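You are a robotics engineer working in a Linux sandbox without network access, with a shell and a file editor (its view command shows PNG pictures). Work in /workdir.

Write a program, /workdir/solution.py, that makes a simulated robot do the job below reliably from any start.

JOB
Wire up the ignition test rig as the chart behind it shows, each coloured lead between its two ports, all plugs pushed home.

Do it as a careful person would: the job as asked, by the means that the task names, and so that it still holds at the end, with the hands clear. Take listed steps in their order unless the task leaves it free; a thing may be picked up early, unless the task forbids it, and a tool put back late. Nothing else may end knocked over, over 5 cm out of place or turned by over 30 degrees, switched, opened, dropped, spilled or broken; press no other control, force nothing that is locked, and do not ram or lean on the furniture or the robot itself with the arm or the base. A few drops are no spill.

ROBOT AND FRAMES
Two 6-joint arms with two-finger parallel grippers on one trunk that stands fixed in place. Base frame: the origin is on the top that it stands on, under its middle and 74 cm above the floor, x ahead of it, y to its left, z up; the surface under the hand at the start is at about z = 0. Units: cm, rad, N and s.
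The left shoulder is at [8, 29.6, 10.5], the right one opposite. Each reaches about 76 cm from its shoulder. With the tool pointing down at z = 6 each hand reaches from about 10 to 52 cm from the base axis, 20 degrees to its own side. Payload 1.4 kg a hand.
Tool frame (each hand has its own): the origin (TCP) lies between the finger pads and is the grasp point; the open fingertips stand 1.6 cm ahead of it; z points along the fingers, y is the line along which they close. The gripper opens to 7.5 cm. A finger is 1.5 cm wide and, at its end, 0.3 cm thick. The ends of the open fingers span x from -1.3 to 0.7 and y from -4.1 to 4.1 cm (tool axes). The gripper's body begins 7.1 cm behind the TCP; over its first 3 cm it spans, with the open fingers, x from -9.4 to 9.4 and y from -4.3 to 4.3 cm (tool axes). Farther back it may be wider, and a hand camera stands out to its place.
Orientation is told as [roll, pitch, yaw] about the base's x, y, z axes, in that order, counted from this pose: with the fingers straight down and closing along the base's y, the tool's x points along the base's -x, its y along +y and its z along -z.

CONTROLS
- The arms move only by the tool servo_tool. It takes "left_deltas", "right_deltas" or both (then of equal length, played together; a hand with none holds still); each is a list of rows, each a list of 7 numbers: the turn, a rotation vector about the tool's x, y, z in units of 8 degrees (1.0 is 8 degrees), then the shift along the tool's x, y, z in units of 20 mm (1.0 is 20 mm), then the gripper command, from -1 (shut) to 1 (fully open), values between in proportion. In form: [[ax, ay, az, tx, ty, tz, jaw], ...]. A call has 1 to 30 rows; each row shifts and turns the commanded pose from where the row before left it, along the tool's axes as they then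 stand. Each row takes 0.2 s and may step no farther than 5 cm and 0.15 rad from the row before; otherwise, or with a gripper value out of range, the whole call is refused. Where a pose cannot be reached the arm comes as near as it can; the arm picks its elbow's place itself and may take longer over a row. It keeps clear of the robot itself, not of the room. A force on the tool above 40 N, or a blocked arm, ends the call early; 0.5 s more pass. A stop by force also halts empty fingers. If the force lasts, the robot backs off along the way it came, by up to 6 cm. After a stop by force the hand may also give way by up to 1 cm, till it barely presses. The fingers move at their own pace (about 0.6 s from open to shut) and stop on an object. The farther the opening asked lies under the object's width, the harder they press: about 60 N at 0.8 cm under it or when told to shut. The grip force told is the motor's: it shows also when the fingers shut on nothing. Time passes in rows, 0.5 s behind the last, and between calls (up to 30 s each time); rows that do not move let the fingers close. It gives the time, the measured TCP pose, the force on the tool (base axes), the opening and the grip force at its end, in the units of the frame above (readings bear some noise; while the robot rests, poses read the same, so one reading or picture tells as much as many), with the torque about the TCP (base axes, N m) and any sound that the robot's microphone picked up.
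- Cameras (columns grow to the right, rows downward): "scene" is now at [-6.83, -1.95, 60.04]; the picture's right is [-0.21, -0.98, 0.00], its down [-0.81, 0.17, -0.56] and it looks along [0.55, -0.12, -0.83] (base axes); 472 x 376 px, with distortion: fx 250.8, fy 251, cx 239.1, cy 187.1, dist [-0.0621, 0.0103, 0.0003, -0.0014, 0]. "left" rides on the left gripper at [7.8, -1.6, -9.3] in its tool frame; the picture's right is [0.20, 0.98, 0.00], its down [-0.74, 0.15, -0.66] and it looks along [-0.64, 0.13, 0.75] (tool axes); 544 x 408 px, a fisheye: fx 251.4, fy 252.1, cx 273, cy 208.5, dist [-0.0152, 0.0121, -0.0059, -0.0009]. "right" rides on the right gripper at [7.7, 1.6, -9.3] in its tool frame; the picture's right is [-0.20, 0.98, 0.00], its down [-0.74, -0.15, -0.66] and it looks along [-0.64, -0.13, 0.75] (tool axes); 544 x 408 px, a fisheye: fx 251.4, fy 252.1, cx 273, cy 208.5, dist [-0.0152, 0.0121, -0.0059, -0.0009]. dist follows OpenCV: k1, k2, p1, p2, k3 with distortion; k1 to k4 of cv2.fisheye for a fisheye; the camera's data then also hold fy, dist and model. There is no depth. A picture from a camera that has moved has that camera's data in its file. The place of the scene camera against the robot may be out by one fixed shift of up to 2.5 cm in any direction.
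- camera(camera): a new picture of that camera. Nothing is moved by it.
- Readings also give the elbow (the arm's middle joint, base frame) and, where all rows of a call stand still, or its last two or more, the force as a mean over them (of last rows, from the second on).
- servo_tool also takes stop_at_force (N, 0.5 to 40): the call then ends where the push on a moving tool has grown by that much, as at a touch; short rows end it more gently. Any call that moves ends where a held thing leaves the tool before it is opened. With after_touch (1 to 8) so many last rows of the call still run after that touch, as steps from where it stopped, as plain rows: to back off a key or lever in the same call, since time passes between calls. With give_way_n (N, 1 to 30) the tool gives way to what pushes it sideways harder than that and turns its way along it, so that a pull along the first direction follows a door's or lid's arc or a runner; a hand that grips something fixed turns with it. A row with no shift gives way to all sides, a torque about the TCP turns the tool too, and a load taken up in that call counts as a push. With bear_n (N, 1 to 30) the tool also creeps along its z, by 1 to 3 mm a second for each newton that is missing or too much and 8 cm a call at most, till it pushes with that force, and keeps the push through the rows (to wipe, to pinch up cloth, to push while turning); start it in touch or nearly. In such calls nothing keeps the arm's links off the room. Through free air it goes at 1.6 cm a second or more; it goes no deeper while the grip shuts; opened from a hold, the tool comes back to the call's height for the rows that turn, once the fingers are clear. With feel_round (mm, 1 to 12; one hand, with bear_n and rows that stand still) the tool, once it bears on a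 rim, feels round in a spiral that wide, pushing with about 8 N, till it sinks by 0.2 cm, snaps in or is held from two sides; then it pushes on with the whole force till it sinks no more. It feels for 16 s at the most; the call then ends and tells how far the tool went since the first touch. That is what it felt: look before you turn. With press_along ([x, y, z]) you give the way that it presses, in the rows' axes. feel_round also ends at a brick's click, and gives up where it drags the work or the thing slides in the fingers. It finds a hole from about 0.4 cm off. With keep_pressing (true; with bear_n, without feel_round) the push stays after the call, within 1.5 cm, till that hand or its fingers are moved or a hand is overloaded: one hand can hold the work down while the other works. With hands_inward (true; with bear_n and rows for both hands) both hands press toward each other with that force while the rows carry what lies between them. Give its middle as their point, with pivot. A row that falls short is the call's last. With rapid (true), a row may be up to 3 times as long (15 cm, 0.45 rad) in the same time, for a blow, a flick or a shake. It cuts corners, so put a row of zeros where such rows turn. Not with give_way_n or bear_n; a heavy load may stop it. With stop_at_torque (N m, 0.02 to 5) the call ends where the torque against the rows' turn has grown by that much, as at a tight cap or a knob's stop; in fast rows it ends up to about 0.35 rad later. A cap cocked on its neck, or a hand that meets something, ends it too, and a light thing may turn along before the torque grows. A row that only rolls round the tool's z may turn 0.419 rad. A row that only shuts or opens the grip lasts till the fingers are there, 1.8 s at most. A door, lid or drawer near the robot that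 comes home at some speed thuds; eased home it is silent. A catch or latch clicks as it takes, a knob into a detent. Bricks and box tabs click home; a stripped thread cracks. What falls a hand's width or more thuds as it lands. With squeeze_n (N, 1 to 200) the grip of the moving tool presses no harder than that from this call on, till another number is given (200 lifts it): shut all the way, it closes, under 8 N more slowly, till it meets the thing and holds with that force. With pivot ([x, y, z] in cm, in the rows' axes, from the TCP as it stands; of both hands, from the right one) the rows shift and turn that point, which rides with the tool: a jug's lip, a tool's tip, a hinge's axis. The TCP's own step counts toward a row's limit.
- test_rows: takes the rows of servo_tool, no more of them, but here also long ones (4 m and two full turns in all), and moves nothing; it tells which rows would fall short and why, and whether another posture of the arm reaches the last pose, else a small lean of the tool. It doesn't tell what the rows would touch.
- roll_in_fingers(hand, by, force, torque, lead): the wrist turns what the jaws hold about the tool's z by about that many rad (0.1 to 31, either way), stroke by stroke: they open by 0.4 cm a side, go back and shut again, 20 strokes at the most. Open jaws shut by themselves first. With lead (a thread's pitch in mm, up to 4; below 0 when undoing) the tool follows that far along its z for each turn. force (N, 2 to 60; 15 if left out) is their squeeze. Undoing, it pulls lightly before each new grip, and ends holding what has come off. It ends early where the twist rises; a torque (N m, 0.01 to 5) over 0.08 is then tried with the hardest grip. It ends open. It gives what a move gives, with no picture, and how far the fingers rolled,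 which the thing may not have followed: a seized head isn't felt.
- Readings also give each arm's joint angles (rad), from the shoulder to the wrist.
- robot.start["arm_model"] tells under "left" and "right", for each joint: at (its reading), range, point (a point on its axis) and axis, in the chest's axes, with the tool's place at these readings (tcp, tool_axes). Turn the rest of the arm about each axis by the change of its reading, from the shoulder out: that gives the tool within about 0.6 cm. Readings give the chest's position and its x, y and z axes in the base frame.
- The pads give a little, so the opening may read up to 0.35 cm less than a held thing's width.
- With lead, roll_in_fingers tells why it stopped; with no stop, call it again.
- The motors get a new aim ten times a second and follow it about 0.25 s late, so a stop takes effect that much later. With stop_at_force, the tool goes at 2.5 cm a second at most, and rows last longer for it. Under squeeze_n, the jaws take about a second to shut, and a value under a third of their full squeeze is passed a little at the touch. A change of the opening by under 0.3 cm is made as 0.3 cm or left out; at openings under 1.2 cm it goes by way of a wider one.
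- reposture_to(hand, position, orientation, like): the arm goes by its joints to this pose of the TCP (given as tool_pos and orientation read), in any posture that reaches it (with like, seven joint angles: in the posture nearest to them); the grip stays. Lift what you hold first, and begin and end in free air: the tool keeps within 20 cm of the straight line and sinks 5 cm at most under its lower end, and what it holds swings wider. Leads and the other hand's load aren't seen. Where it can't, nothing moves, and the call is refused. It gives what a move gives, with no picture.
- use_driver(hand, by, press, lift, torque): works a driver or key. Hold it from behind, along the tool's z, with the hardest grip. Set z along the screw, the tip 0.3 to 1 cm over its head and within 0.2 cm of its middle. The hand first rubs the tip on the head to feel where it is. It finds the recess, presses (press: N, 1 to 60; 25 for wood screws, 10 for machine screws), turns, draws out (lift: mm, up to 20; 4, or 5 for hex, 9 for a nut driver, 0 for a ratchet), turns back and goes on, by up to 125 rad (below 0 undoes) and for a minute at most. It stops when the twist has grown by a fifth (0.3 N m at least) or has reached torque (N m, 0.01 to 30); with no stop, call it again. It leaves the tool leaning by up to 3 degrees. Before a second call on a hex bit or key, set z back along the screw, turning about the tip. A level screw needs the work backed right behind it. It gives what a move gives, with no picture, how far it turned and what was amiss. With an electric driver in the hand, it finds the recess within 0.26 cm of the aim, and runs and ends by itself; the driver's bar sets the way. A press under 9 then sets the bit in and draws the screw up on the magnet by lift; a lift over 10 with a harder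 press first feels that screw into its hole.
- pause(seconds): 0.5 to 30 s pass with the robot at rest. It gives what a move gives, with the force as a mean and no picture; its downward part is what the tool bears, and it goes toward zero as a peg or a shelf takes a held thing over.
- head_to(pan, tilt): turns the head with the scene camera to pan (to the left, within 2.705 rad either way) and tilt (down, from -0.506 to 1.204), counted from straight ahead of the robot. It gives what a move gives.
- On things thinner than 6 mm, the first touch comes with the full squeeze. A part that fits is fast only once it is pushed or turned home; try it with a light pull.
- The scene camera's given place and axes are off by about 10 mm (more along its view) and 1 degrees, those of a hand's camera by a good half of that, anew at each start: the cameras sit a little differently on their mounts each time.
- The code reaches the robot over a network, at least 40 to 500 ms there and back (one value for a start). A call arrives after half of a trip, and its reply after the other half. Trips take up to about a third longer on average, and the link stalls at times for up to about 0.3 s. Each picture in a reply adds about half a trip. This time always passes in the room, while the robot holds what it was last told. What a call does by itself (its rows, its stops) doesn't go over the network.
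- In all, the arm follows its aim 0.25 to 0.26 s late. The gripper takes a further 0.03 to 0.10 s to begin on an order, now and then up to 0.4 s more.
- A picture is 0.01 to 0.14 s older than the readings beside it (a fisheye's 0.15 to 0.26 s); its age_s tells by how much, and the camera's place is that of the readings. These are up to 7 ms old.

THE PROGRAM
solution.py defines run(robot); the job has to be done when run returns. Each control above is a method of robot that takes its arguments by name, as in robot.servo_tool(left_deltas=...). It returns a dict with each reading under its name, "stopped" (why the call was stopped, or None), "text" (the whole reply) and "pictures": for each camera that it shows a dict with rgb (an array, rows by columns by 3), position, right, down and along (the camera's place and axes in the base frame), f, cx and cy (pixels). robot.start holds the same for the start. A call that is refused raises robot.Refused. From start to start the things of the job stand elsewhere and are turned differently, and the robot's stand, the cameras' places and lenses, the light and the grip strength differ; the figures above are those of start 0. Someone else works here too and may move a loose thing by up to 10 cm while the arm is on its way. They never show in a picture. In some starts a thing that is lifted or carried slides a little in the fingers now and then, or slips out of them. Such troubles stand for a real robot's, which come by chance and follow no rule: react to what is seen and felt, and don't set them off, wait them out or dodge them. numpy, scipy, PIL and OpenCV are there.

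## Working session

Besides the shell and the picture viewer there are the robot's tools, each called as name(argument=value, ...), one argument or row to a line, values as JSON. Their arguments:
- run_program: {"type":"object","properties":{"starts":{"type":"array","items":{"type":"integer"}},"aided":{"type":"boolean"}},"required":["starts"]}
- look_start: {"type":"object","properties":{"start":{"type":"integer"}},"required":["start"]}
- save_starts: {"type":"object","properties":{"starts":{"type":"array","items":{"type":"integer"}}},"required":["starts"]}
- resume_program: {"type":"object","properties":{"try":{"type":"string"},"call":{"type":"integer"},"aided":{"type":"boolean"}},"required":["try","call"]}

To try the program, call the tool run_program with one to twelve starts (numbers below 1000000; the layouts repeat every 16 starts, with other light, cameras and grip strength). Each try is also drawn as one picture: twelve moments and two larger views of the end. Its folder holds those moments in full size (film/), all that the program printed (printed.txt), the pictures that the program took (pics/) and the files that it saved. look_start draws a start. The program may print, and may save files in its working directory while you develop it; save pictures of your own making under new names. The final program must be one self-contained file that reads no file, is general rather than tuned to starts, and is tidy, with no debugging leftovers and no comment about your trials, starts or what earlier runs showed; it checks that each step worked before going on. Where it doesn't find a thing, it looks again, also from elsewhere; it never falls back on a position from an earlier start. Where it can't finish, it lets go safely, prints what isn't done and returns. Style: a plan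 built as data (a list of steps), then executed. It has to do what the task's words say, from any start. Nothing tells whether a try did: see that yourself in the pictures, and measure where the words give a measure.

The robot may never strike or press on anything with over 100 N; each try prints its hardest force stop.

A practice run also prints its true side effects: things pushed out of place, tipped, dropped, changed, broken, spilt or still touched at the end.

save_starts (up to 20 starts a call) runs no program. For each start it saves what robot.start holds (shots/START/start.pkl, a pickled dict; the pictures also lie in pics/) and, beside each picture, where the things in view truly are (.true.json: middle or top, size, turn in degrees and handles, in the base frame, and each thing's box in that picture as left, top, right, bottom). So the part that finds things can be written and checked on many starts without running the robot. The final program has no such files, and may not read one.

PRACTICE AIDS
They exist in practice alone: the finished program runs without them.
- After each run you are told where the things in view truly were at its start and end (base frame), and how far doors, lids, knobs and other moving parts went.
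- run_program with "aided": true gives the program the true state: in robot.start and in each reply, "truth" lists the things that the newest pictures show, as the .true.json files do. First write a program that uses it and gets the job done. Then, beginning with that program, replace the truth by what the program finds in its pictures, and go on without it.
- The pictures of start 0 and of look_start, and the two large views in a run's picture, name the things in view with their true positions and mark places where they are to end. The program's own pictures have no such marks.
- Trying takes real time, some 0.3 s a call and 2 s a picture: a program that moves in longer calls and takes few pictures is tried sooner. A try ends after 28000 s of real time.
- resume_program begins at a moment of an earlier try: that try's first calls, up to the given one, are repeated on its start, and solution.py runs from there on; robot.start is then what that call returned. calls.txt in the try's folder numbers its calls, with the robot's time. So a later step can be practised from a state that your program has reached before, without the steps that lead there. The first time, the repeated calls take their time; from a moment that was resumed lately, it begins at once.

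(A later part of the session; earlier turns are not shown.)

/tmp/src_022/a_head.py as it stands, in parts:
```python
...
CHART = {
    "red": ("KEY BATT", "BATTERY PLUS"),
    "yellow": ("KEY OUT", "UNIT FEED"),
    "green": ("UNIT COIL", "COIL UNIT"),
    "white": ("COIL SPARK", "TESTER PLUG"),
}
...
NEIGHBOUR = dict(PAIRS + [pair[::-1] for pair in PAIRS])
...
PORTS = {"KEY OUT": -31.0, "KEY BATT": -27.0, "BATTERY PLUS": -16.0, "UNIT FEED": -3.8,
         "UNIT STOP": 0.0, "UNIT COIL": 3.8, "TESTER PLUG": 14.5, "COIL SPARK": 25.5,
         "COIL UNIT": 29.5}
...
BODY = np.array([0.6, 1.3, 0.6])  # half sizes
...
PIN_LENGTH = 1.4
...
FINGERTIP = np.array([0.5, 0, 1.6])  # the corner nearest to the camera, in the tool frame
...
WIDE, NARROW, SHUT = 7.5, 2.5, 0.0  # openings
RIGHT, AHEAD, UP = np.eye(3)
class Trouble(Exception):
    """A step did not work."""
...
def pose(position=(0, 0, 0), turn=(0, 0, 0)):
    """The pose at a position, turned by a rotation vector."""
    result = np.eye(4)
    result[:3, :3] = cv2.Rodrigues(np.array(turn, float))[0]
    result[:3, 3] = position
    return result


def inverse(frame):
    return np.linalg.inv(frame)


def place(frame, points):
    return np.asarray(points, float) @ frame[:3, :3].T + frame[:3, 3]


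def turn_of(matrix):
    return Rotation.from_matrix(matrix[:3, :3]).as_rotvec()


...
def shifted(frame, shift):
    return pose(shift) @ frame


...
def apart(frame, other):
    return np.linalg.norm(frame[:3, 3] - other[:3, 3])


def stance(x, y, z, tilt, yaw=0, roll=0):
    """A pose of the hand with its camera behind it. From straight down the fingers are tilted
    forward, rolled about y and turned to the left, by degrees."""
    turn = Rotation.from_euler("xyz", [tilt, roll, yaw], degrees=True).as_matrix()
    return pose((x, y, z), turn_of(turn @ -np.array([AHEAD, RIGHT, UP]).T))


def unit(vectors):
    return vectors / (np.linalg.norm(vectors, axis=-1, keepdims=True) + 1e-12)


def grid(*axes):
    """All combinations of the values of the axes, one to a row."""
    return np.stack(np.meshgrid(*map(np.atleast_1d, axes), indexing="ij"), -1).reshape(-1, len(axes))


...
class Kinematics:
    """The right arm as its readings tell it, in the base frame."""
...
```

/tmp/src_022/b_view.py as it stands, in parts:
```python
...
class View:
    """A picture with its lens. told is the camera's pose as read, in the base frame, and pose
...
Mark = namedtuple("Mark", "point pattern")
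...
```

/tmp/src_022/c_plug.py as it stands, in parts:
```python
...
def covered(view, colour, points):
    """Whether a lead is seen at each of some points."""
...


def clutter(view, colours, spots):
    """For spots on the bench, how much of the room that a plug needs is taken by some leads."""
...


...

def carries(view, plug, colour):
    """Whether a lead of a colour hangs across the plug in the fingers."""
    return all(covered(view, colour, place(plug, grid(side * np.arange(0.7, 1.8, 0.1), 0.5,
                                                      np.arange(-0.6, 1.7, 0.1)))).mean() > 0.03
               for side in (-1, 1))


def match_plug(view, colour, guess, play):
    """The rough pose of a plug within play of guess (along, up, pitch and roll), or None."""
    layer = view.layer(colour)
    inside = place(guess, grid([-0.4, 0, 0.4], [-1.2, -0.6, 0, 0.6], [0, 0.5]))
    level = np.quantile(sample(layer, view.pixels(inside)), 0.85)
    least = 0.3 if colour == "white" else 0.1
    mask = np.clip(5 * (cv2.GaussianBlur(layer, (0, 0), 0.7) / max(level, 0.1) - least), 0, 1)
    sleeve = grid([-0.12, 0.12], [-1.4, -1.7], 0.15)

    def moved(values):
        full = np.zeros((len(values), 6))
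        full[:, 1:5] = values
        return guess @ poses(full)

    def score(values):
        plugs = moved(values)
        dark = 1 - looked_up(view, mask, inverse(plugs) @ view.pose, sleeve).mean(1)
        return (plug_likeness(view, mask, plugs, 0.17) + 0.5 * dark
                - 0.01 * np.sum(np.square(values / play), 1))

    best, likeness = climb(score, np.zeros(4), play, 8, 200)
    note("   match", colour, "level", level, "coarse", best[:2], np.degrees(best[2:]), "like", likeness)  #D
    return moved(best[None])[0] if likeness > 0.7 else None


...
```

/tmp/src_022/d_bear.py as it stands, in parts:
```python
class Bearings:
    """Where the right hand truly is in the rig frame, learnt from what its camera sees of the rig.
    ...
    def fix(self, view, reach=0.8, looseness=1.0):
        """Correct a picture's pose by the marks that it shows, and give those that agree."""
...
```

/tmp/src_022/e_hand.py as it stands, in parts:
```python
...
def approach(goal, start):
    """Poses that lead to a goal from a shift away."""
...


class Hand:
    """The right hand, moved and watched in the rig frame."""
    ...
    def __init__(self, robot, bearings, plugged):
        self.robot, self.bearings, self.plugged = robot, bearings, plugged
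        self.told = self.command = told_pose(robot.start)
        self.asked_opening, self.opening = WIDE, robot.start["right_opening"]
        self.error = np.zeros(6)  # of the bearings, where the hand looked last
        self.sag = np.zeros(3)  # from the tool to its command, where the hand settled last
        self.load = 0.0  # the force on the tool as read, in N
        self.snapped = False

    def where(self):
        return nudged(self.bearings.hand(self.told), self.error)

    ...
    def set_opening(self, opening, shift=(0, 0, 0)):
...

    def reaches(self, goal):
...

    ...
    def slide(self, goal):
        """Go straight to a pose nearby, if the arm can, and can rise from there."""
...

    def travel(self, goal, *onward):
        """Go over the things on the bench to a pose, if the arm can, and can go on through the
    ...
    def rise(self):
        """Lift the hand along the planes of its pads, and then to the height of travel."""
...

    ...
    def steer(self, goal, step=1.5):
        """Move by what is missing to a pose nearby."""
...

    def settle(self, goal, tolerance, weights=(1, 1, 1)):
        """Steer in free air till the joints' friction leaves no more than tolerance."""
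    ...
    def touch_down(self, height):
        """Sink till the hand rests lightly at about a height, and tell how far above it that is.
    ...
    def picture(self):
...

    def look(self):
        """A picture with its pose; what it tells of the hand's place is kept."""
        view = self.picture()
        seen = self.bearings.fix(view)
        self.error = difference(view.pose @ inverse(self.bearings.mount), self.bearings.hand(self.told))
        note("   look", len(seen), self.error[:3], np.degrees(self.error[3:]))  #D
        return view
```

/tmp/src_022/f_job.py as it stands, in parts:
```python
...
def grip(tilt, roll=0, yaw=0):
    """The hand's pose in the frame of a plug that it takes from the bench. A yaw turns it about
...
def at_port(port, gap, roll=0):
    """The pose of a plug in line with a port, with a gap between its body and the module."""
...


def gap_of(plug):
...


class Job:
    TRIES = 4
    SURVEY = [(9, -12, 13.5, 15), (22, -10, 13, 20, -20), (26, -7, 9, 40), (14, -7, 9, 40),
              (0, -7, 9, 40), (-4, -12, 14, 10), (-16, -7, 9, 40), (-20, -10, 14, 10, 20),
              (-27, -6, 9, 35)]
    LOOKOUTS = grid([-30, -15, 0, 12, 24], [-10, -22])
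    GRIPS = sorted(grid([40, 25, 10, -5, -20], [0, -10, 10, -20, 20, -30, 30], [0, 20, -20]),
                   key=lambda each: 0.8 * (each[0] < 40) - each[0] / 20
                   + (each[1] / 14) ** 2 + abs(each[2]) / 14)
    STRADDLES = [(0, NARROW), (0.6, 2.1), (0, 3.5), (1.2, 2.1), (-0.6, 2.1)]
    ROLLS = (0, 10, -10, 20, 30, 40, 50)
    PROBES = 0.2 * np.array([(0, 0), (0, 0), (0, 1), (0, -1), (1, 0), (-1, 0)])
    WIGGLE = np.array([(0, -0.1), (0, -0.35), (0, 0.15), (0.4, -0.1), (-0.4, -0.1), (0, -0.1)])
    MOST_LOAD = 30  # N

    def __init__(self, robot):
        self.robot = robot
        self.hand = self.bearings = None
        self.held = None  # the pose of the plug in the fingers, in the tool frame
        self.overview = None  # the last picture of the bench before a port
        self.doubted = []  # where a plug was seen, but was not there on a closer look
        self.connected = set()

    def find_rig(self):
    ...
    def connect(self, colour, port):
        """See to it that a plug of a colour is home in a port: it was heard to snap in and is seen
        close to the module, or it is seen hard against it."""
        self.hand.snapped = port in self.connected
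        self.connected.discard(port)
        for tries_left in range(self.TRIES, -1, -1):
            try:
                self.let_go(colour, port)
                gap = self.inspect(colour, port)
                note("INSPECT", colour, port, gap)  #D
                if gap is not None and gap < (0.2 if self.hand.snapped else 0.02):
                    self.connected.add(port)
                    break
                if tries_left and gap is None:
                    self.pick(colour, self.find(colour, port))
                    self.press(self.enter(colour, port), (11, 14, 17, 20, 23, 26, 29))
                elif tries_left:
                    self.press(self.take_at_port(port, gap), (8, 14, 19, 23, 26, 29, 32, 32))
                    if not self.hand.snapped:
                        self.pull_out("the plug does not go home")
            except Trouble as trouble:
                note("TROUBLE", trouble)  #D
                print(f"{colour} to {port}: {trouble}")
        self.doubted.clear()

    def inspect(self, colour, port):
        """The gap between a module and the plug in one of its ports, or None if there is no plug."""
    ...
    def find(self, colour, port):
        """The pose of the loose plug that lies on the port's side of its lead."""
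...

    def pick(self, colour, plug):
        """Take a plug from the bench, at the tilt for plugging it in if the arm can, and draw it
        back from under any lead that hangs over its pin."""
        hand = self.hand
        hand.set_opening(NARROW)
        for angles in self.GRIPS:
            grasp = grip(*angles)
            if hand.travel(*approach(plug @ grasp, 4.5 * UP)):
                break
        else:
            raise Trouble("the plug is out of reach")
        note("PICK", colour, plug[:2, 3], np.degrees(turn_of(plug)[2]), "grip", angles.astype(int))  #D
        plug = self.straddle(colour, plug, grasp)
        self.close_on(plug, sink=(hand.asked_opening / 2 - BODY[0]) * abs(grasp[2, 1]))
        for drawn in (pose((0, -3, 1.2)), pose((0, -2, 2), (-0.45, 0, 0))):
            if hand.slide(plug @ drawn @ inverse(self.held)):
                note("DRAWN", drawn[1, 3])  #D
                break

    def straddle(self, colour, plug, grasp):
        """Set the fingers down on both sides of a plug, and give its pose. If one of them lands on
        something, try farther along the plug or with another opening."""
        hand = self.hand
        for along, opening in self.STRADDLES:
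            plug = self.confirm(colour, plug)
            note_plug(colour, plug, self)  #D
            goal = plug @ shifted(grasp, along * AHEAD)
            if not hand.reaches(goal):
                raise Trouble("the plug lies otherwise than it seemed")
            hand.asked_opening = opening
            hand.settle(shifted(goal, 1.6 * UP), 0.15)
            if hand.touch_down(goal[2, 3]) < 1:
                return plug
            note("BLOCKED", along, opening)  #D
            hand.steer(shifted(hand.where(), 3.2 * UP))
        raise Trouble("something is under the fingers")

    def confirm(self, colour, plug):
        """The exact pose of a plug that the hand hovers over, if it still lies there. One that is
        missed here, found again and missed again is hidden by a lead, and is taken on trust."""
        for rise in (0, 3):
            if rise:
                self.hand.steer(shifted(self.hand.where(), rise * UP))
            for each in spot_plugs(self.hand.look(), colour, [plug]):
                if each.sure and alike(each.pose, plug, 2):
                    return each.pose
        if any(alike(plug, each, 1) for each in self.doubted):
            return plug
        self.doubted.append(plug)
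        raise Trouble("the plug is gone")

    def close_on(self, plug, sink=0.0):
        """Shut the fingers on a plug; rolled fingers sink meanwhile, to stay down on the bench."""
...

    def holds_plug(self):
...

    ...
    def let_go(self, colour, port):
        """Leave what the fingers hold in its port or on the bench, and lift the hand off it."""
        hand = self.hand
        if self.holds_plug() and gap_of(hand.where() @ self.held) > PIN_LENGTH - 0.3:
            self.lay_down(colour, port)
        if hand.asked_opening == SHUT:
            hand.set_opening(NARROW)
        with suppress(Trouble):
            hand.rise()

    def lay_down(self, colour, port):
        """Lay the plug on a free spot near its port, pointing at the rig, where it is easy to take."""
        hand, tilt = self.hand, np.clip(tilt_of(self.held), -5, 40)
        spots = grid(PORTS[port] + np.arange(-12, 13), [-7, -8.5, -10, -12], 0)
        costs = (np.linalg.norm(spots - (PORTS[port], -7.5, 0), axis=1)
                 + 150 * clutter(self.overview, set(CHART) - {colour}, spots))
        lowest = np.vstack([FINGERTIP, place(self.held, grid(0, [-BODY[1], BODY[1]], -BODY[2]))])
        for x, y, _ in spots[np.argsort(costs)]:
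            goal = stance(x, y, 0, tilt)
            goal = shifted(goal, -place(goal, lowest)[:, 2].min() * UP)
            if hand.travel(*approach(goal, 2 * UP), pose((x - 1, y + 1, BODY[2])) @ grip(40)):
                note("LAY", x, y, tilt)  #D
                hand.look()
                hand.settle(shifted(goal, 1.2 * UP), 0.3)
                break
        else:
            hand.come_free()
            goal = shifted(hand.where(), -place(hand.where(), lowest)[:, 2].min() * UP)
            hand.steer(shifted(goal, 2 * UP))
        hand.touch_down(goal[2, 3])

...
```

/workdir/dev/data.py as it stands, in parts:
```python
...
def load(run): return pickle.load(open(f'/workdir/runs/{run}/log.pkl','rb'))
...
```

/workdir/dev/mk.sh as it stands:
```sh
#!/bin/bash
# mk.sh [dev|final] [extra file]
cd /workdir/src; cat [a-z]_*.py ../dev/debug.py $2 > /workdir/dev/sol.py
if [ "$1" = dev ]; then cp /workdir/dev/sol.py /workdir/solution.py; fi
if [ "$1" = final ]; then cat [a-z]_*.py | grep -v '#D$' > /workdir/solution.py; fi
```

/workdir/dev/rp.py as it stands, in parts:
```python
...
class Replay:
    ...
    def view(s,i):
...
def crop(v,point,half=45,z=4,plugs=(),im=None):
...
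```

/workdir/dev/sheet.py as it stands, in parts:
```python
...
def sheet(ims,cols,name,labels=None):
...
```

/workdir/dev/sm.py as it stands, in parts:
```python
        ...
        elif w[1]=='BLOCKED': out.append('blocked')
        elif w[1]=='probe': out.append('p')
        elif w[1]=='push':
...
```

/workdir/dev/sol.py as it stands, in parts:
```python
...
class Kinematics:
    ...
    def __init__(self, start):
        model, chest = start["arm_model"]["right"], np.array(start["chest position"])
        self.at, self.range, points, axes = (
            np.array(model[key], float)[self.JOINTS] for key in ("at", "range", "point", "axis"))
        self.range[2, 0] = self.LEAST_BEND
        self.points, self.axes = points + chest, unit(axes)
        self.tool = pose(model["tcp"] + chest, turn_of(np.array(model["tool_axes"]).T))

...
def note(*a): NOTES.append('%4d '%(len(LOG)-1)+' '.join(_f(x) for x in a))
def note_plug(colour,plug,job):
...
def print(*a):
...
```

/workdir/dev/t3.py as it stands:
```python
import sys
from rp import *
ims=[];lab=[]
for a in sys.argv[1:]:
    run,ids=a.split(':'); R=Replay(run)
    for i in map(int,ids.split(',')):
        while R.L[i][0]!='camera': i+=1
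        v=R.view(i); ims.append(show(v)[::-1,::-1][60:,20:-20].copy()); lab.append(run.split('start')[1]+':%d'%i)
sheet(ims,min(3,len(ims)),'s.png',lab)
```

View /workdir/view/s.png

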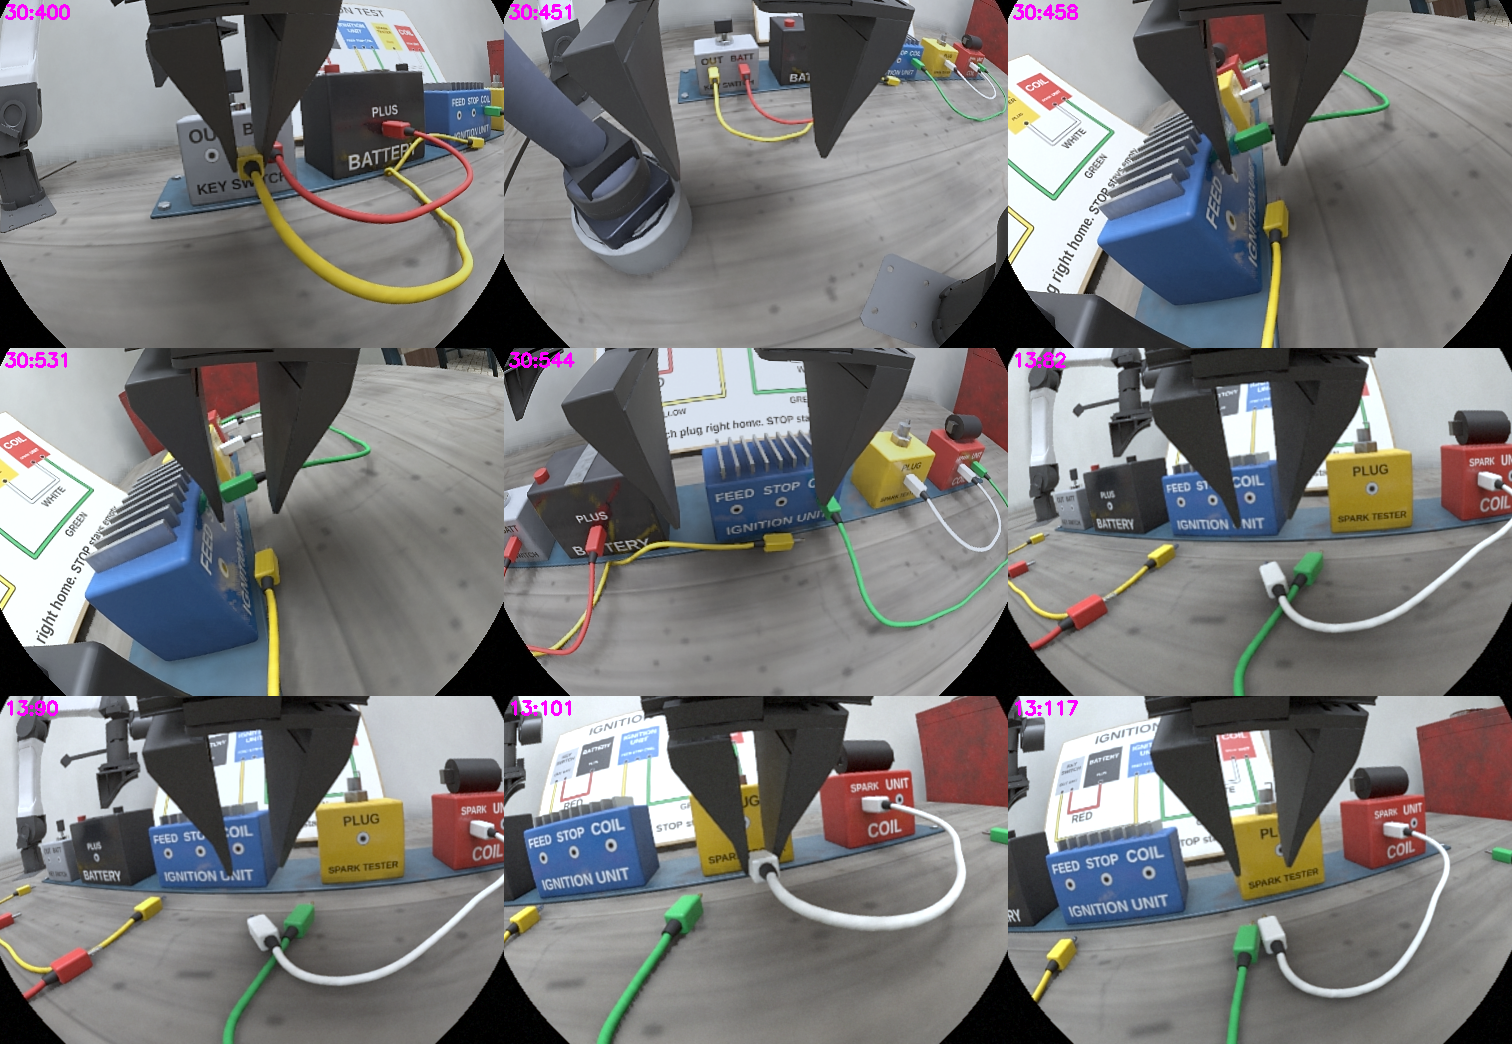

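```bash
cd /workdir/dev; awk '$1>=284 && $1<=312' ../runs/022_start30/notes.txt | grep -v "settle\|cand" | cut -c1-150; python3 t3.py 022_start30:237,280,288,300,303,324
```

```text
 284    look 11 [-0.08 0.10 -0.08] [0.04 -0.07 0.04]
 287 PICK red [-10.23 -17.77] -88.86 grip [40  0  0]
 288    look 6 [0.07 0.11 0.25] [0.55 -0.30 0.18]
 288    plug [-9.84 -17.90 0.60] [0.00 0.00 -87.71] truth [-10.72 -17.91 0.60] -134.00 88
 291       touch 4 0.44 stopped in row 8 (
 292       touch 8 0.43 stopped in row 3 (
 293       touch 12 0.43 stopped in row 3 (
 295 closed 1.11
 297 DRAWN -3.00
 299 CARRY 0
 300    look 11 [0.09 0.00 0.03] [0.03 -0.00 -0.03]
 300    match red level 0.37 coarse [-0.03 0.20] [-1.38 0.02] like 1.04
 300    moved 5.56 1.38
 300    plug [-14.09 -5.60 5.11] [-1.54 -0.09 -0.18] truth [-14.71 -5.90 5.10] -46.00 89
 300 probe 0.00 0.00
 301    held 41.49 -0.13 -0.39
 303    look 10 [0.09 -0.00 -0.03] [-0.08 0.02 0.01]
 303    match red level 0.39 coarse [-0.01 -0.08] [-0.05 0.01] like 1.22
 303    moved 0.22 -0.23
 303    plug [-15.96 -3.48 4.18] [-0.02 -0.17 -0.13] truth [-16.55 -3.78 4.20] -46.00 90
 303    held 41.49 -0.13 -0.39
 306    look 11 [0.13 0.01 0.01] [-0.02 -0.07 -0.05]
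 306    match red level 0.36 coarse [-0.01 -0.06] [0.11 0.02] like 1.21
 306    moved 0.05 0.10
 306    plug [-15.96 -3.01 4.24] [-0.05 -0.20 0.09] truth [-16.62 -3.29 4.30] -45.00 90
 308       in 0.20 [0.02 0.00 -0.02] [0.10 0.20 -0.11]
 309       in 0.60 [-0.06 -0.08 -0.03] [-0.13 0.12 -0.13]
 310    push 4 False [0.10 -0.73 0.08] [0.09 -0.36 -0.31] 1.09 [-0.20 1.00 -3.50]
 311    push 8 False [0.09 -0.39 0.06] [0.38 -0.45 -0.28] 1.09 [-0.50 -0.70 -5.10]
 312    look 11 [0.02 -0.14 -0.12] [-0.29 -0.26 0.22]
 312    match red level 0.37 coarse [-0.01 -0.07] [0.48 0.02] like 1.18
 312    moved 0.15 -0.48
 312    plug [-15.97 -1.84 4.17] [0.11 -0.75 -0.14] truth [-16.62 -2.16 4.20] -45.00 90
```

View /workdir/view/s.png

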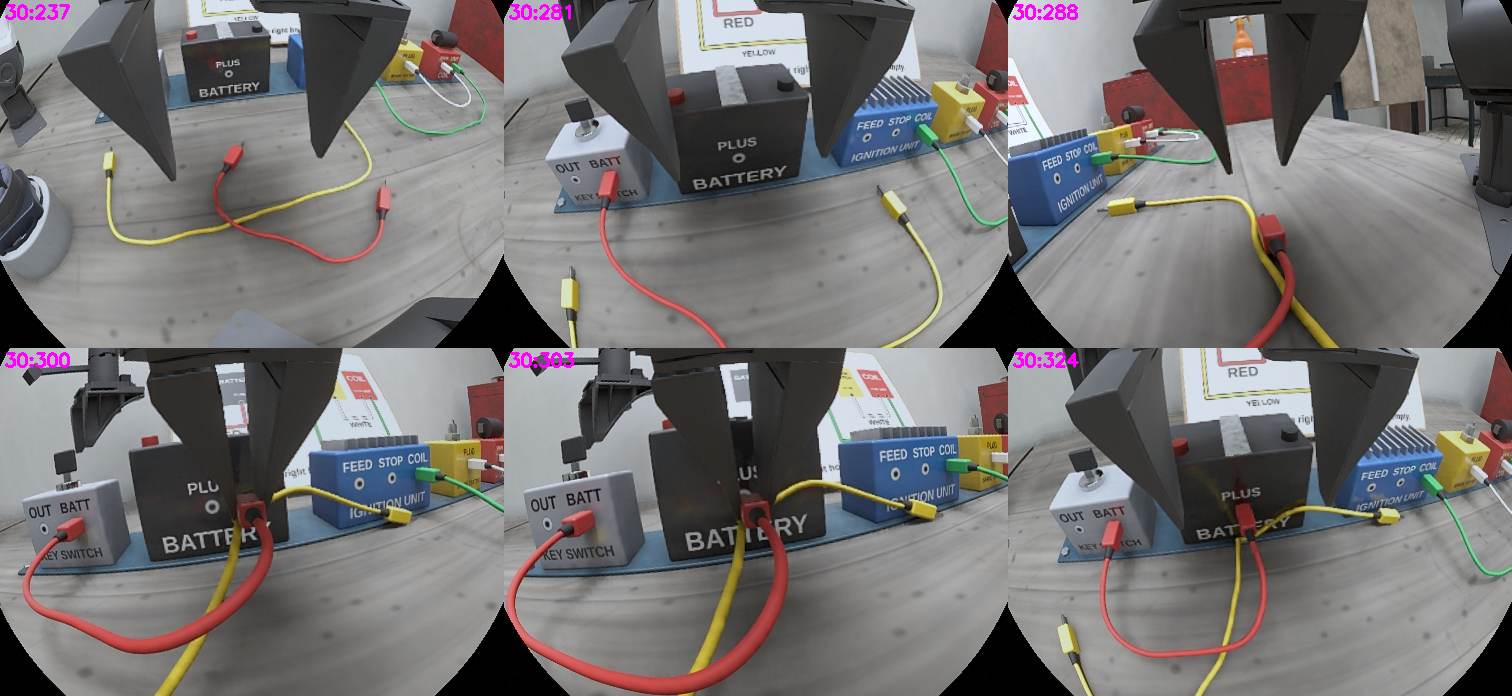

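```bash
cd /workdir/dev; cat > al.py <<'E'
from rp import *
import glob,sys,pickle
ims=[];lab=[];n=0
for d in sorted(sum([glob.glob('/workdir/runs/'+a) for a in sys.argv[1:]],[])):
    run=d.split('/')[-1]; R=Replay(run)
    for k,(i,col,plug,held) in enumerate(R.X):
        if abs(plug[2,3]-0.6)>0.01: continue
        j=i
        while R.L[j][0]!='camera': j-=1
        v=R.view(j); n+=1
        side=[sum(covered(v,c,place(plug,grid(s*np.arange(0.7,1.6,0.1),np.arange(-1.2,1.05,0.1),-0.4))).mean() for c in CHART if c!=col) for s in (-1,1)]
        if max(side)<0.04: continue
        t=[l.split() for l in R.notes if 'touch' in l and i<int(l.split()[0])<i+12]
        cl=[l.split()[2] for l in R.notes if 'closed' in l and i<int(l.split()[0])<i+16]
        usual=np.median([float(a.split()[3]) for a,b in zip(R.notes,R.notes[1:]) if 'touch' in a and 'closed' in b])
        print(run,i,col,'%.2f %.2f'%tuple(side),'left',t[-1][3] if t else None,'usual %.2f'%usual,cl)
        ims.append(crop(v,plug[:3,3],55,2)); lab.append(run[1:3]+'/'+run.split('start')[1]+':%d'%i)
        nx=R.X[k+1] if k+1<len(R.X) else None
        if nx and nx[0]<i+25 and nx[2][2,3]>2:
            w=R.view(nx[0]); ims.append(crop(w,nx[2][:3,3],55,2))
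        else: ims.append(ims[-1]*0)
        lab.append('')
print(n,'picks')
sheet(ims,8,'s.png',lab)
E
python3 al.py '020_*' '022_*'
```

```text
020_start1 359 red 0.03 0.34 left 0.71 usual 0.21 ['1.12']
020_start13 87 white 0.00 0.26 left 1.16 usual 0.30 []
020_start13 103 white 0.00 0.25 left 1.29 usual 0.30 []
020_start13 120 white 0.00 0.25 left 1.34 usual 0.30 []
020_start13 137 white 0.00 0.28 left 0.19 usual 0.30 ['1.13']
020_start4 156 green 0.07 0.00 left 0.35 usual 0.35 ['1.09']
020_start5 433 red 0.00 0.39 left 0.43 usual 0.16 ['1.09']
020_start5 522 red 0.30 0.17 left 0.65 usual 0.16 ['1.06']
020_start8 346 red 0.18 0.29 left 0.43 usual 0.24 ['1.12']
020_start9 160 green 0.34 0.54 left 0.06 usual 0.22 ['1.08']
020_start9 207 green 0.39 0.00 left 0.05 usual 0.22 ['1.12']
020_start9 256 green 0.17 0.00 left 0.06 usual 0.22 ['1.08']
022_start13 82 white 0.00 0.27 left 0.54 usual 0.23 ['1.10']
022_start13 90 white 0.00 0.18 left 0.04 usual 0.23 ['1.10']
022_start13 117 white 0.78 0.00 left 1.37 usual 0.23 ['1.07']
022_start13 125 white 0.78 0.00 left 0.34 usual 0.23 ['1.07']
022_start13 152 white 0.91 0.00 left 1.36 usual 0.23 ['1.10']
022_start13 159 white 0.89 0.00 left 0.23 usual 0.23 ['1.10']
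022_start25 157 green 0.30 0.49 left 0.37 usual 0.37 ['1.09']
022_start30 288 red 0.53 0.00 left 0.43 usual 0.12 ['1.11']
022_start9 158 green 0.32 0.54 left 0.04 usual 0.29 ['1.08']
197 picks
```

View /workdir/view/s.png

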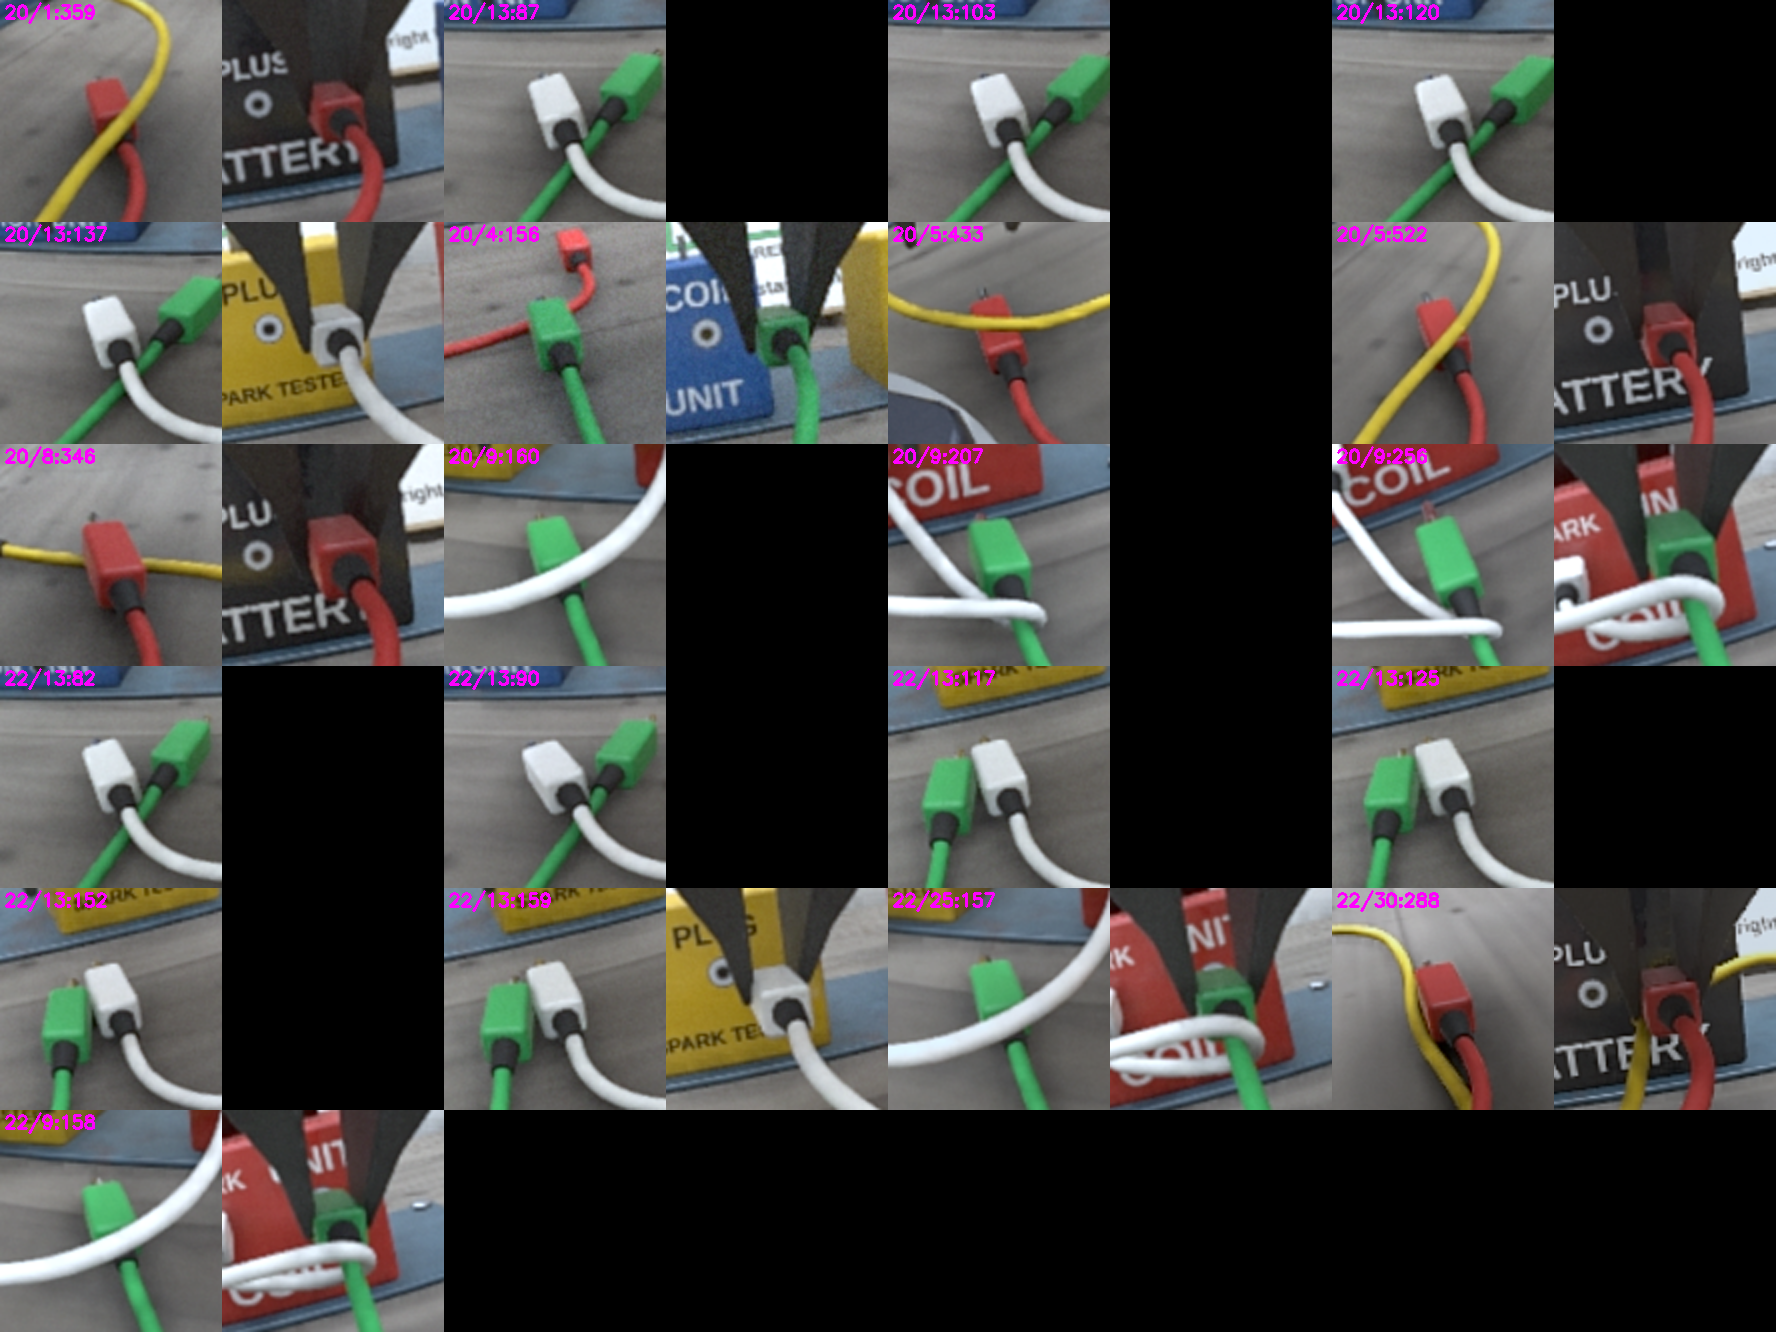

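```bash
cd /workdir/dev; head -30 x2.py x3.py | cut -c1-200; cat cg.py | head -30; awk '$1>=528 && $1<=546' ../runs/022_start30/notes.txt | grep -v "cand" | cut -c1-150
```

```text
==> x2.py <==
def run(robot):
    rig=pose((41.3,-15.3,0),(0,0,-np.pi/4)); st=robot.start
    B=Bearings(Kinematics(st),rig,inverse(told_pose(st))@View(st['pictures']['right']).told); H=Hand(robot,B)
    H.play([B.reading(stance(-10,-9,11,25))])
    out=[]
    def test(*goals):
        for g in goals:
            if not clears_rig(g): return 'c'
            if B.arm.solve(B.reading(g))[1]<=0.02: return 'k'
        t=robot.test_rows(right_deltas=H.rows([B.reading(g) for g in goals],400))['text']
        return 'O' if 'every row is in reach' in t else 'b' if 'body' in t else 'r'
    P=[(-36,-6,19),(-36,-5,0),(-33,-13,7),(-36,-10,30),(-38,-4,-20),(-31,-3,0),(-15,-21,24),(-10,-27,0),(37,-8,-3),(37,-7,10),(41,-5,0),(34,-20,10)]
    for x,y,a in P:
        plug=pose((x,y,0.6),(0,0,np.radians(a))); out.append(str((x,y,a)))
        for tilt in (40,25,10,-5,-20):
            row=[]
            for mis in ((-20,0,20) if x<-30 else (0,)):
                s=''
                for roll in (-30,-20,-10,0,10,20,30):
                    g=plug@pose(turn=(0,0,np.radians(mis)))@grip(tilt,roll); c=test(g)
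                    if c=='O' and test(shifted(g,4.5*UP))!='O': c='l'
                    elif c=='O' and test(shifted(g,(8.5-g[2,3])*UP))!='O': c='h'
                    s+=c
                row.append(s)
            out.append('%4d '%tilt+' '.join(row))
    for y in (-6,-10,-15,-19,-24):
      for z,tilt in ((12,5),(10,-10),(11,20),(9,35)):
        out.append('look y%d z%d t%d '%(y,z,tilt)+' '.join(''.join(test(stance(x,y,z,tilt,yaw)) for yaw in (-30,0,30)) for x in (-30,-22,-15,0,15,22,26,30)))
    open('out.txt','w').write('\n'.join(out))

==> x3.py <==
import re
def run(robot):
    rig=pose((37.75,-11.75,0),(0,0,-np.pi/4)); st=robot.start
    B=Bearings(Kinematics(st),rig,inverse(told_pose(st))@View(st['pictures']['right']).told); H=Hand(robot,B)
    H.play([B.reading(stance(-10,-7,11,20))])
    out=[]; data=[]
    def test(g):
        t=robot.test_rows(right_deltas=H.rows([B.reading(g)],400))['text']
        data.append((B.reading(g),t))
        c='c' if not clears_rig(g) else ' '
        if 'every row is in reach' in t: return '  O '+c
        m=re.search(r'short by ([\d.]+) cm and ([\d.]+)',t)
        return ('b' if 'body' in t else 'r')+'%3.1f'%min(float(m[1]),9.9)+c
    for port in ('KEY OUT','KEY BATT'):
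      for gap,dz in ((0,0),(2.6,0),(4,1),(2.6,-1.3)):
        out.append(f'{port} gap {gap} dz {dz}  rolls 0 10 20 30 40 50 60')
        for tilt in (28,34,40,46,52):
            out.append('%4d '%tilt+' '.join(test(shifted(at_port(port,gap,roll)@grip(tilt),dz*UP)) for roll in (0,10,20,30,40,50,60)))
    for tilt,roll,yaw in ((40,0,0),(40,0,20),(40,15,0),(34,0,0)):
        out.append(f'stage tilt {tilt} roll {roll} heading {yaw}; x=-34..2 step 3')
        for y in (-4,-6,-8,-10,-12):
            out.append('%4d '%y+' '.join(test(shifted(pose((x,y,0.6),(0,0,np.radians(yaw)))@grip(tilt,roll),-1.3*UP)) for x in range(-34,3,3)))
    open('out.txt','w').write('\n'.join(out)); _pk.dump(data,open('data.pkl','wb'))
from rp import *
import glob
P={'white':'green','green':'white','red':'yellow','yellow':'red'}
rows=[]
for d in sorted(glob.glob('/workdir/runs/01[789]_start*')):
    R=Replay(d.split('/')[-1])
    moved={int(l.split()[0]) for l in R.notes if ' moved ' in l}
    for i,colour,plug,held in R.X:
        if i not in moved: continue
        v=View(R.L[i][2]['pictures']['right']); v.pose=plug@inverse(held)@R.B.mount
        m=plug_layer(v,P[colour])[1].astype(np.float32)
        f=[sample(m,v.pixels(place(plug,grid(s*np.arange(0.7,1.8,0.1),0.5,np.arange(-0.6,1.7,0.1))))).mean() for s in (-1,1)]
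        rows.append((colour,d.split('/')[-1],i,round(gap_of(plug),1),round(plug[0,3]),round(f[0],2),round(f[1],2)))
for c in P:
    r=sorted([x for x in rows if x[0]==c],key=lambda x:-(x[-1]+x[-2]))
    print(c,len(r),'both>0.02:',sum(min(x[-2:])>0.02 for x in r))
    for x in r[:(26 if c=='red' else 6)]: print('  ',*x[1:])
 530 PICK yellow [-1.45 -1.95] -104.43 grip [25 20 20]
 531    look 0 [0.00 0.00 0.00] [0.00 0.00 0.00]
 533    look 0 [0.00 0.00 0.00] [0.00 0.00 0.00]
 533    plug [-1.45 -1.95 0.60] [-0.00 0.00 -104.43] truth [-1.71 -1.35 0.80] -49.00 79
 534       settle [0.01 -0.16 0.14] [0.16 -0.15 0.05] trim [-0.17 -0.05 0.02]
 535       settle [-0.03 0.02 -0.08] [-0.18 0.27 0.01] trim [-0.17 -0.09 0.10]
 536       touch 4 0.07 stopped in row 10 
 538 closed 1.07
 538 TROUBLE the plug has to be taken anew
 544    look 9 [0.10 0.01 -0.01] [0.01 -0.10 -0.24]
 544 INSPECT yellow UNIT FEED None
```

```bash
cd /workdir/dev; python3 - <<'E'
p='/workdir/src/f_job.py'; s=open(p).read()
old=s[s.index('    def pick(self'):s.index('    def confirm(self')]
new='''    def pick(self, colour, plug):
        """Take a plug from the bench, at the tilt for plugging it in if the arm can, and draw it
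        back from under any lead that hangs over its pin."""
        hand = self.hand
        hand.set_opening(NARROW)
        for angles in self.GRIPS:
            grasp = grip(*angles)
            if hand.travel(*approach(plug @ grasp, 4.5 * UP)):
                break
        else:
            self.drag_clear(colour, plug, "the plug is out of reach")
        note("PICK", colour, plug[:2, 3], np.degrees(turn_of(plug)[2]), "grip", angles.astype(int))  #D
        plug = self.straddle(colour, plug, grasp)
        self.close_on(plug, sink=(hand.asked_opening / 2 - BODY[0]) * abs(grasp[2, 1]))
        for drawn in (pose((0, -3, 1.2)), pose((0, -2, 2), (-0.45, 0, 0))):
            if hand.slide(plug @ drawn @ inverse(self.held)):
                note("DRAWN", drawn[1, 3])  #D
                break

    def straddle(self, colour, plug, grasp):
        """Set the fingers down on both sides of a plug, but above a lead that lies along it, and
        give its pose. If a finger lands on something, try another place or opening."""
        hand = self.hand
        for along, opening in self.STRADDLES:
            plug = self.confirm(colour, plug)
            note_plug(colour, plug, self)  #D
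            goal = plug @ shifted(grasp, along * AHEAD)
            if not hand.reaches(goal):
                break
            hand.asked_opening = opening
            hand.settle(shifted(goal, 1.6 * UP), 0.15)
            height = hand.touch_down(goal[2, 3])
            if height < 1:
                if flanked(hand.view, plug, colour):
                    note("FLANKED", height)  #D
                    hand.settle(shifted(goal, max(height + 0.2, 0.65) * UP), 0.1)
                return plug
            note("BLOCKED", along, opening)  #D
            hand.steer(shifted(hand.where(), 3.2 * UP))
        self.drag_clear(colour, plug, "there is no room for the fingers")

    def drag_clear(self, colour, plug, reason):
        """Drag a plug toward the open bench with the shut fingers on its top, and give this try up."""
        hand = self.hand
        hand.set_opening(SHUT)
        pull = 4 * unit(np.array([np.clip(plug[0, 3], -25, 27), -9, BODY[2]]) - plug[:3, 3])
        for tilt, yaw in grid([40, 10, -20], [0, 30, -30]):
            fingers = stance(0, 0, 0, tilt, yaw)
            fingers = shifted(fingers, BODY[2] * UP - place(fingers, FINGERTIP))
            goal = shifted(fingers, plug[:3, 3])
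            if hand.travel(*approach(goal, 4 * UP), shifted(goal, pull)):
                goal = shifted(fingers, self.confirm(colour, plug)[:3, 3])
                note("DRAG", goal[:3, 3], pull, tilt, yaw)  #D
                hand.settle(shifted(goal, UP), 0.15)
                hand.touch_down(goal[2, 3])
                hand.steer(shifted(hand.where(), -0.6 * UP))
                hand.steer(shifted(hand.where(), pull), 0.4)
                hand.rise()
                break
        raise Trouble(reason)

'''
s=s.replace(old,new)
s=s.replace("STRADDLES = [(0, NARROW), (0.6, 2.1), (0, 3.5), (1.2, 2.1), (-0.6, 2.1)]",
 "STRADDLES = [(0, NARROW), (0.3, 2.0), (0, 3.5), (0.9, 2.0), (-0.6, 2.0)]")
s=s.replace('''        if self.holds_plug() and gap_of(hand.where() @ self.held) > PIN_LENGTH - 0.3:
            self.lay_down(colour, port)
''','''        if self.holds_plug():
            plug = hand.where() @ self.held
            if gap_of(plug) > PIN_LENGTH - 0.3 or apart(plug, at_port(port, 0)) > 2:
                self.lay_down(colour, port)
''')
s=s.replace('''        costs = (np.linalg.norm(spots - (PORTS[port], -7.5, 0), axis=1)
                 + 150 * clutter(self.overview, set(CHART) - {colour}, spots))
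''','''        costs = (np.linalg.norm(spots - (PORTS[port], -7.5, 0), axis=1)
                 + 150 * clutter(self.overview, set(CHART) - {colour}, spots)
                 + 6 * sum(np.linalg.norm(spots - each, axis=1) < 2.5 for each in self.used_spots))
''')
s=s.replace('''                note("LAY", x, y, tilt)  #D
''','''                note("LAY", x, y, tilt)  #D
                self.used_spots.append((x, y, 0))
''')
s=s.replace('''        self.connected = set()
''','''        self.used_spots = []  # where the plug for the present port has been laid down
        self.connected = set()
''')
s=s.replace('''        self.doubted.clear()
''','''        self.doubted, self.used_spots = [], []
''')
open(p,'w').write(s)
p='/workdir/src/e_hand.py'; s=open(p).read()
s=s.replace('''        self.snapped = False

    def where''','''        self.snapped = False
        self.view = None  # the picture of the last look

    def where''')
s=s.replace('''        view = self.picture()
        seen = self.bearings.fix(view)
''','''        view = self.view = self.picture()
        seen = self.bearings.fix(view)
''')
open(p,'w').write(s)
p='/workdir/src/c_plug.py'; s=open(p).read()
old=s[s.index('def carries('):s.index('def match_plug')]
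new='''def flanked(view, plug, colour):
    """Whether another lead runs along a side of a plug of a colour that lies on the bench."""
    strips = place(plug, grid([-1, 1], np.linspace(-1.2, 1, 12), np.linspace(0.65, 1.25, 7), -0.4))
    taken = sum(covered(view, other, strips) for other in set(CHART) - {colour})
    return taken.reshape(2, 12, 7).any(2).mean(1).max() > 0.8


def carries(view, plug, colour):
    """Whether a lead of a colour hangs across the plug in the fingers."""
    beside = grid(np.arange(0.7, 1.8, 0.1), 0.5, np.arange(-2, 1.7, 0.1))
    return all(covered(view, colour, place(plug, beside * (side, 1, 1))).mean() > 0.02 for side in (-1, 1))


'''
new=new.replace('''    strips = place(plug, grid([-1, 1], np.linspace(-1.2, 1, 12), np.linspace(0.65, 1.25, 7), -0.4))
    taken = sum(covered(view, other, strips) for other in set(CHART) - {colour})
    return taken.reshape(2, 12, 7).any(2).mean(1).max() > 0.8
''','''    across = np.linspace(0.65, 1.25, 7)
    strips = place(plug, grid(np.r_[-across, across], np.linspace(-1.2, 1, 12), -0.4))
    taken = sum(covered(view, other, strips) for other in set(CHART) - {colour})
    return taken.reshape(2, len(across), -1).any(1).mean(1).max() > 0.8
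''')
s=s.replace(old,new); open(p,'w').write(s)
p='sm.py'; s=open(p).read()
s=s.replace("        elif w[1]=='probe'","        elif w[1] in('FLANKED','DRAG'): out.append(w[1].lower())\n        elif w[1]=='probe'")
open(p,'w').write(s)
E
./mk.sh; cat > cg2.py <<'E'
from rp import *
import glob,sys
for d in sorted(sum([glob.glob('/workdir/runs/'+a) for a in sys.argv[1:]],[])):
    run=d.split('/')[-1]; R=Replay(run); out=[]
    moved={int(l.split()[0]) for l in R.notes if ' moved ' in l}
    for i,colour,plug,held in R.X:
        if abs(plug[2,3]-0.6)<0.01:
            j=i
            while R.L[j][0]!='camera': j-=1
            if flanked(R.view(j),plug,colour): out.append('F%s%d'%(colour[0],i))
        if i not in moved: continue
        v=View(R.L[i][2]['pictures']['right']); v.pose=plug@inverse(held)@R.B.mount
        old=all(covered(v,NEIGHBOUR[colour],place(plug,grid(s*np.arange(0.7,1.8,0.1),0.5,np.arange(-0.6,1.7,0.1)))).mean()>0.03 for s in (-1,1))
        if carries(v,plug,NEIGHBOUR[colour]) and not old: out.append('%s%d'%(colour[0],i))
    if out: print(run,*out)
E
(python3 cg2.py '01[89]_*' & python3 cg2.py '020_*' '022_*'; wait)
```

```text
018_start1 Fr386
018_start5 Fr529
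019_start0 Fr392
020_start9 g268
022_start13 Fw117 Fw125 Fw152 Fw159
022_start30 Fr288 r300 r303 r306 r312
022_start9 g169 g177 g182 g191
```

```bash
cd /workdir/dev; python3 - <<'E'
p='/workdir/src/c_plug.py'; s=open(p).read()
s=s.replace('np.arange(-2, 1.7, 0.1))','np.arange(-0.6, 1.7, 0.1))').replace('.mean() > 0.02 for side','.mean() > 0.03 for side')
open(p,'w').write(s)
E
cat > mkres.py <<'E'
# mkres.py RUN 'connected list' 'plan expr' -> x6.py (resume with the learnt state embedded)
import sys,pickle,base64,zlib
L,X,b=pickle.load(open(f'/workdir/runs/{sys.argv[1]}/log.pkl','rb'))
st={k:L[0][2][k] for k in('arm_model','chest position')}
blob=base64.b64encode(zlib.compress(pickle.dumps((st,b)))).decode()
open('x6.py','w').write(f'''
import base64,zlib
def _restore(job):
    st,b=_pk.loads(zlib.decompress(base64.b64decode("{blob}")))
    B=job.bearings=Bearings(Kinematics(st),np.eye(4),b['told_mount']); B.values=b['values']; B.mount=b['mount']; B.marks=[Mark(*m) for m in b['marks']]
    job.robot.start=job.robot.pause(seconds=0.5); LOG[0][2].update(st)
    job.connected|=set({sys.argv[2]})
    job.hand=Hand(job.robot,B,job.connected)
def _drag(job,colour,port):
    job.inspect(colour,port)
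    try: job.drag_clear(colour,job.find(colour,port),'forced')
    except Trouble as t: note('TROUBLE',t)
def make_plan(): return [(_restore,)]+{sys.argv[3]}
''')
E
python3 mkres.py 022_start30 '[p for p in PORTS if p not in ("UNIT FEED","UNIT STOP")]' '[(_drag,"yellow","UNIT FEED"),(Job.connect,"yellow","UNIT FEED")]'; ./mk.sh dev /workdir/dev/x6.py; sed -n 540,548p ../runs/022_start30/calls.txt | cut -c1-100
```

```text
540 758.4 s servo_tool
541 759.8 s servo_tool
542 760.0 s test_rows
543 763.8 s servo_tool
544 763.9 s camera
545 764.2 s test_rows
546 766.0 s servo_tool
547 766.1 s camera
548 766.5 s test_rows
```

resume_program(
  try="022_start30",
  call=544,
  aided=true,
)

```text
start 30: the program ran to its end; ended at 1002 s after 183 calls; force stops 0; side effects: none; picture: runs/023_start30/film.png
truly, at the start (base frame, cm): red lead middle [17.0, -20.0, 0.4]; red plug middle [21.3, -11.0, 0.6], turned -79.0 degrees; red plug middle [24.4, -26.7, 0.6], turned -79.0 degrees; yellow lead middle [18.4, -15.5, 0.2]; yellow plug middle [12.4, 0.6, 0.6], turned -38.0 degrees; yellow plug middle [35.4, -17.2, 0.6], turned -38.0 degrees; green lead middle [40.1, -42.9, 0.2]; green plug middle [37.2, -26.0, 0.6], turned -48.0 degrees; green plug middle [56.6, -47.6, 0.6], turned -48.0 degrees; white lead middle [50.7, -39.5, 0.3]; white plug middle [49.1, -29.6, 0.6], turned -45.0 degrees; white plug middle [60.5, -40.8, 0.6], turned -45.0 degrees
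truly, at the end (base frame, cm): red lead middle [20.5, -5.7, 3.2]; red plug middle [21.5, 3.1, 4.2], turned -46.0 degrees; red plug middle [29.3, -4.7, 4.2], turned -44.0 degrees; yellow lead middle [23.7, -5.5, 1.8]; yellow plug middle [18.7, 5.9, 4.2], turned -45.0 degrees; yellow plug middle [40.0, -16.0, 0.8], turned -46.0 degrees; green lead middle [45.4, -34.6, 1.9]; green plug middle [43.3, -18.7, 4.2], turned -45.0 degrees; green plug middle [61.4, -36.8, 4.2], turned -46.0 degrees; white lead middle [49.8, -35.1, 3.3]; white plug middle [50.8, -26.2, 4.2], turned -45.0 degrees; white plug middle [58.6, -34.0, 4.2], turned -44.0 degrees
Not connected: yellow to UNIT FEED
calls 184 pics 56 clock 1001.9 real 206 troubles 5
```

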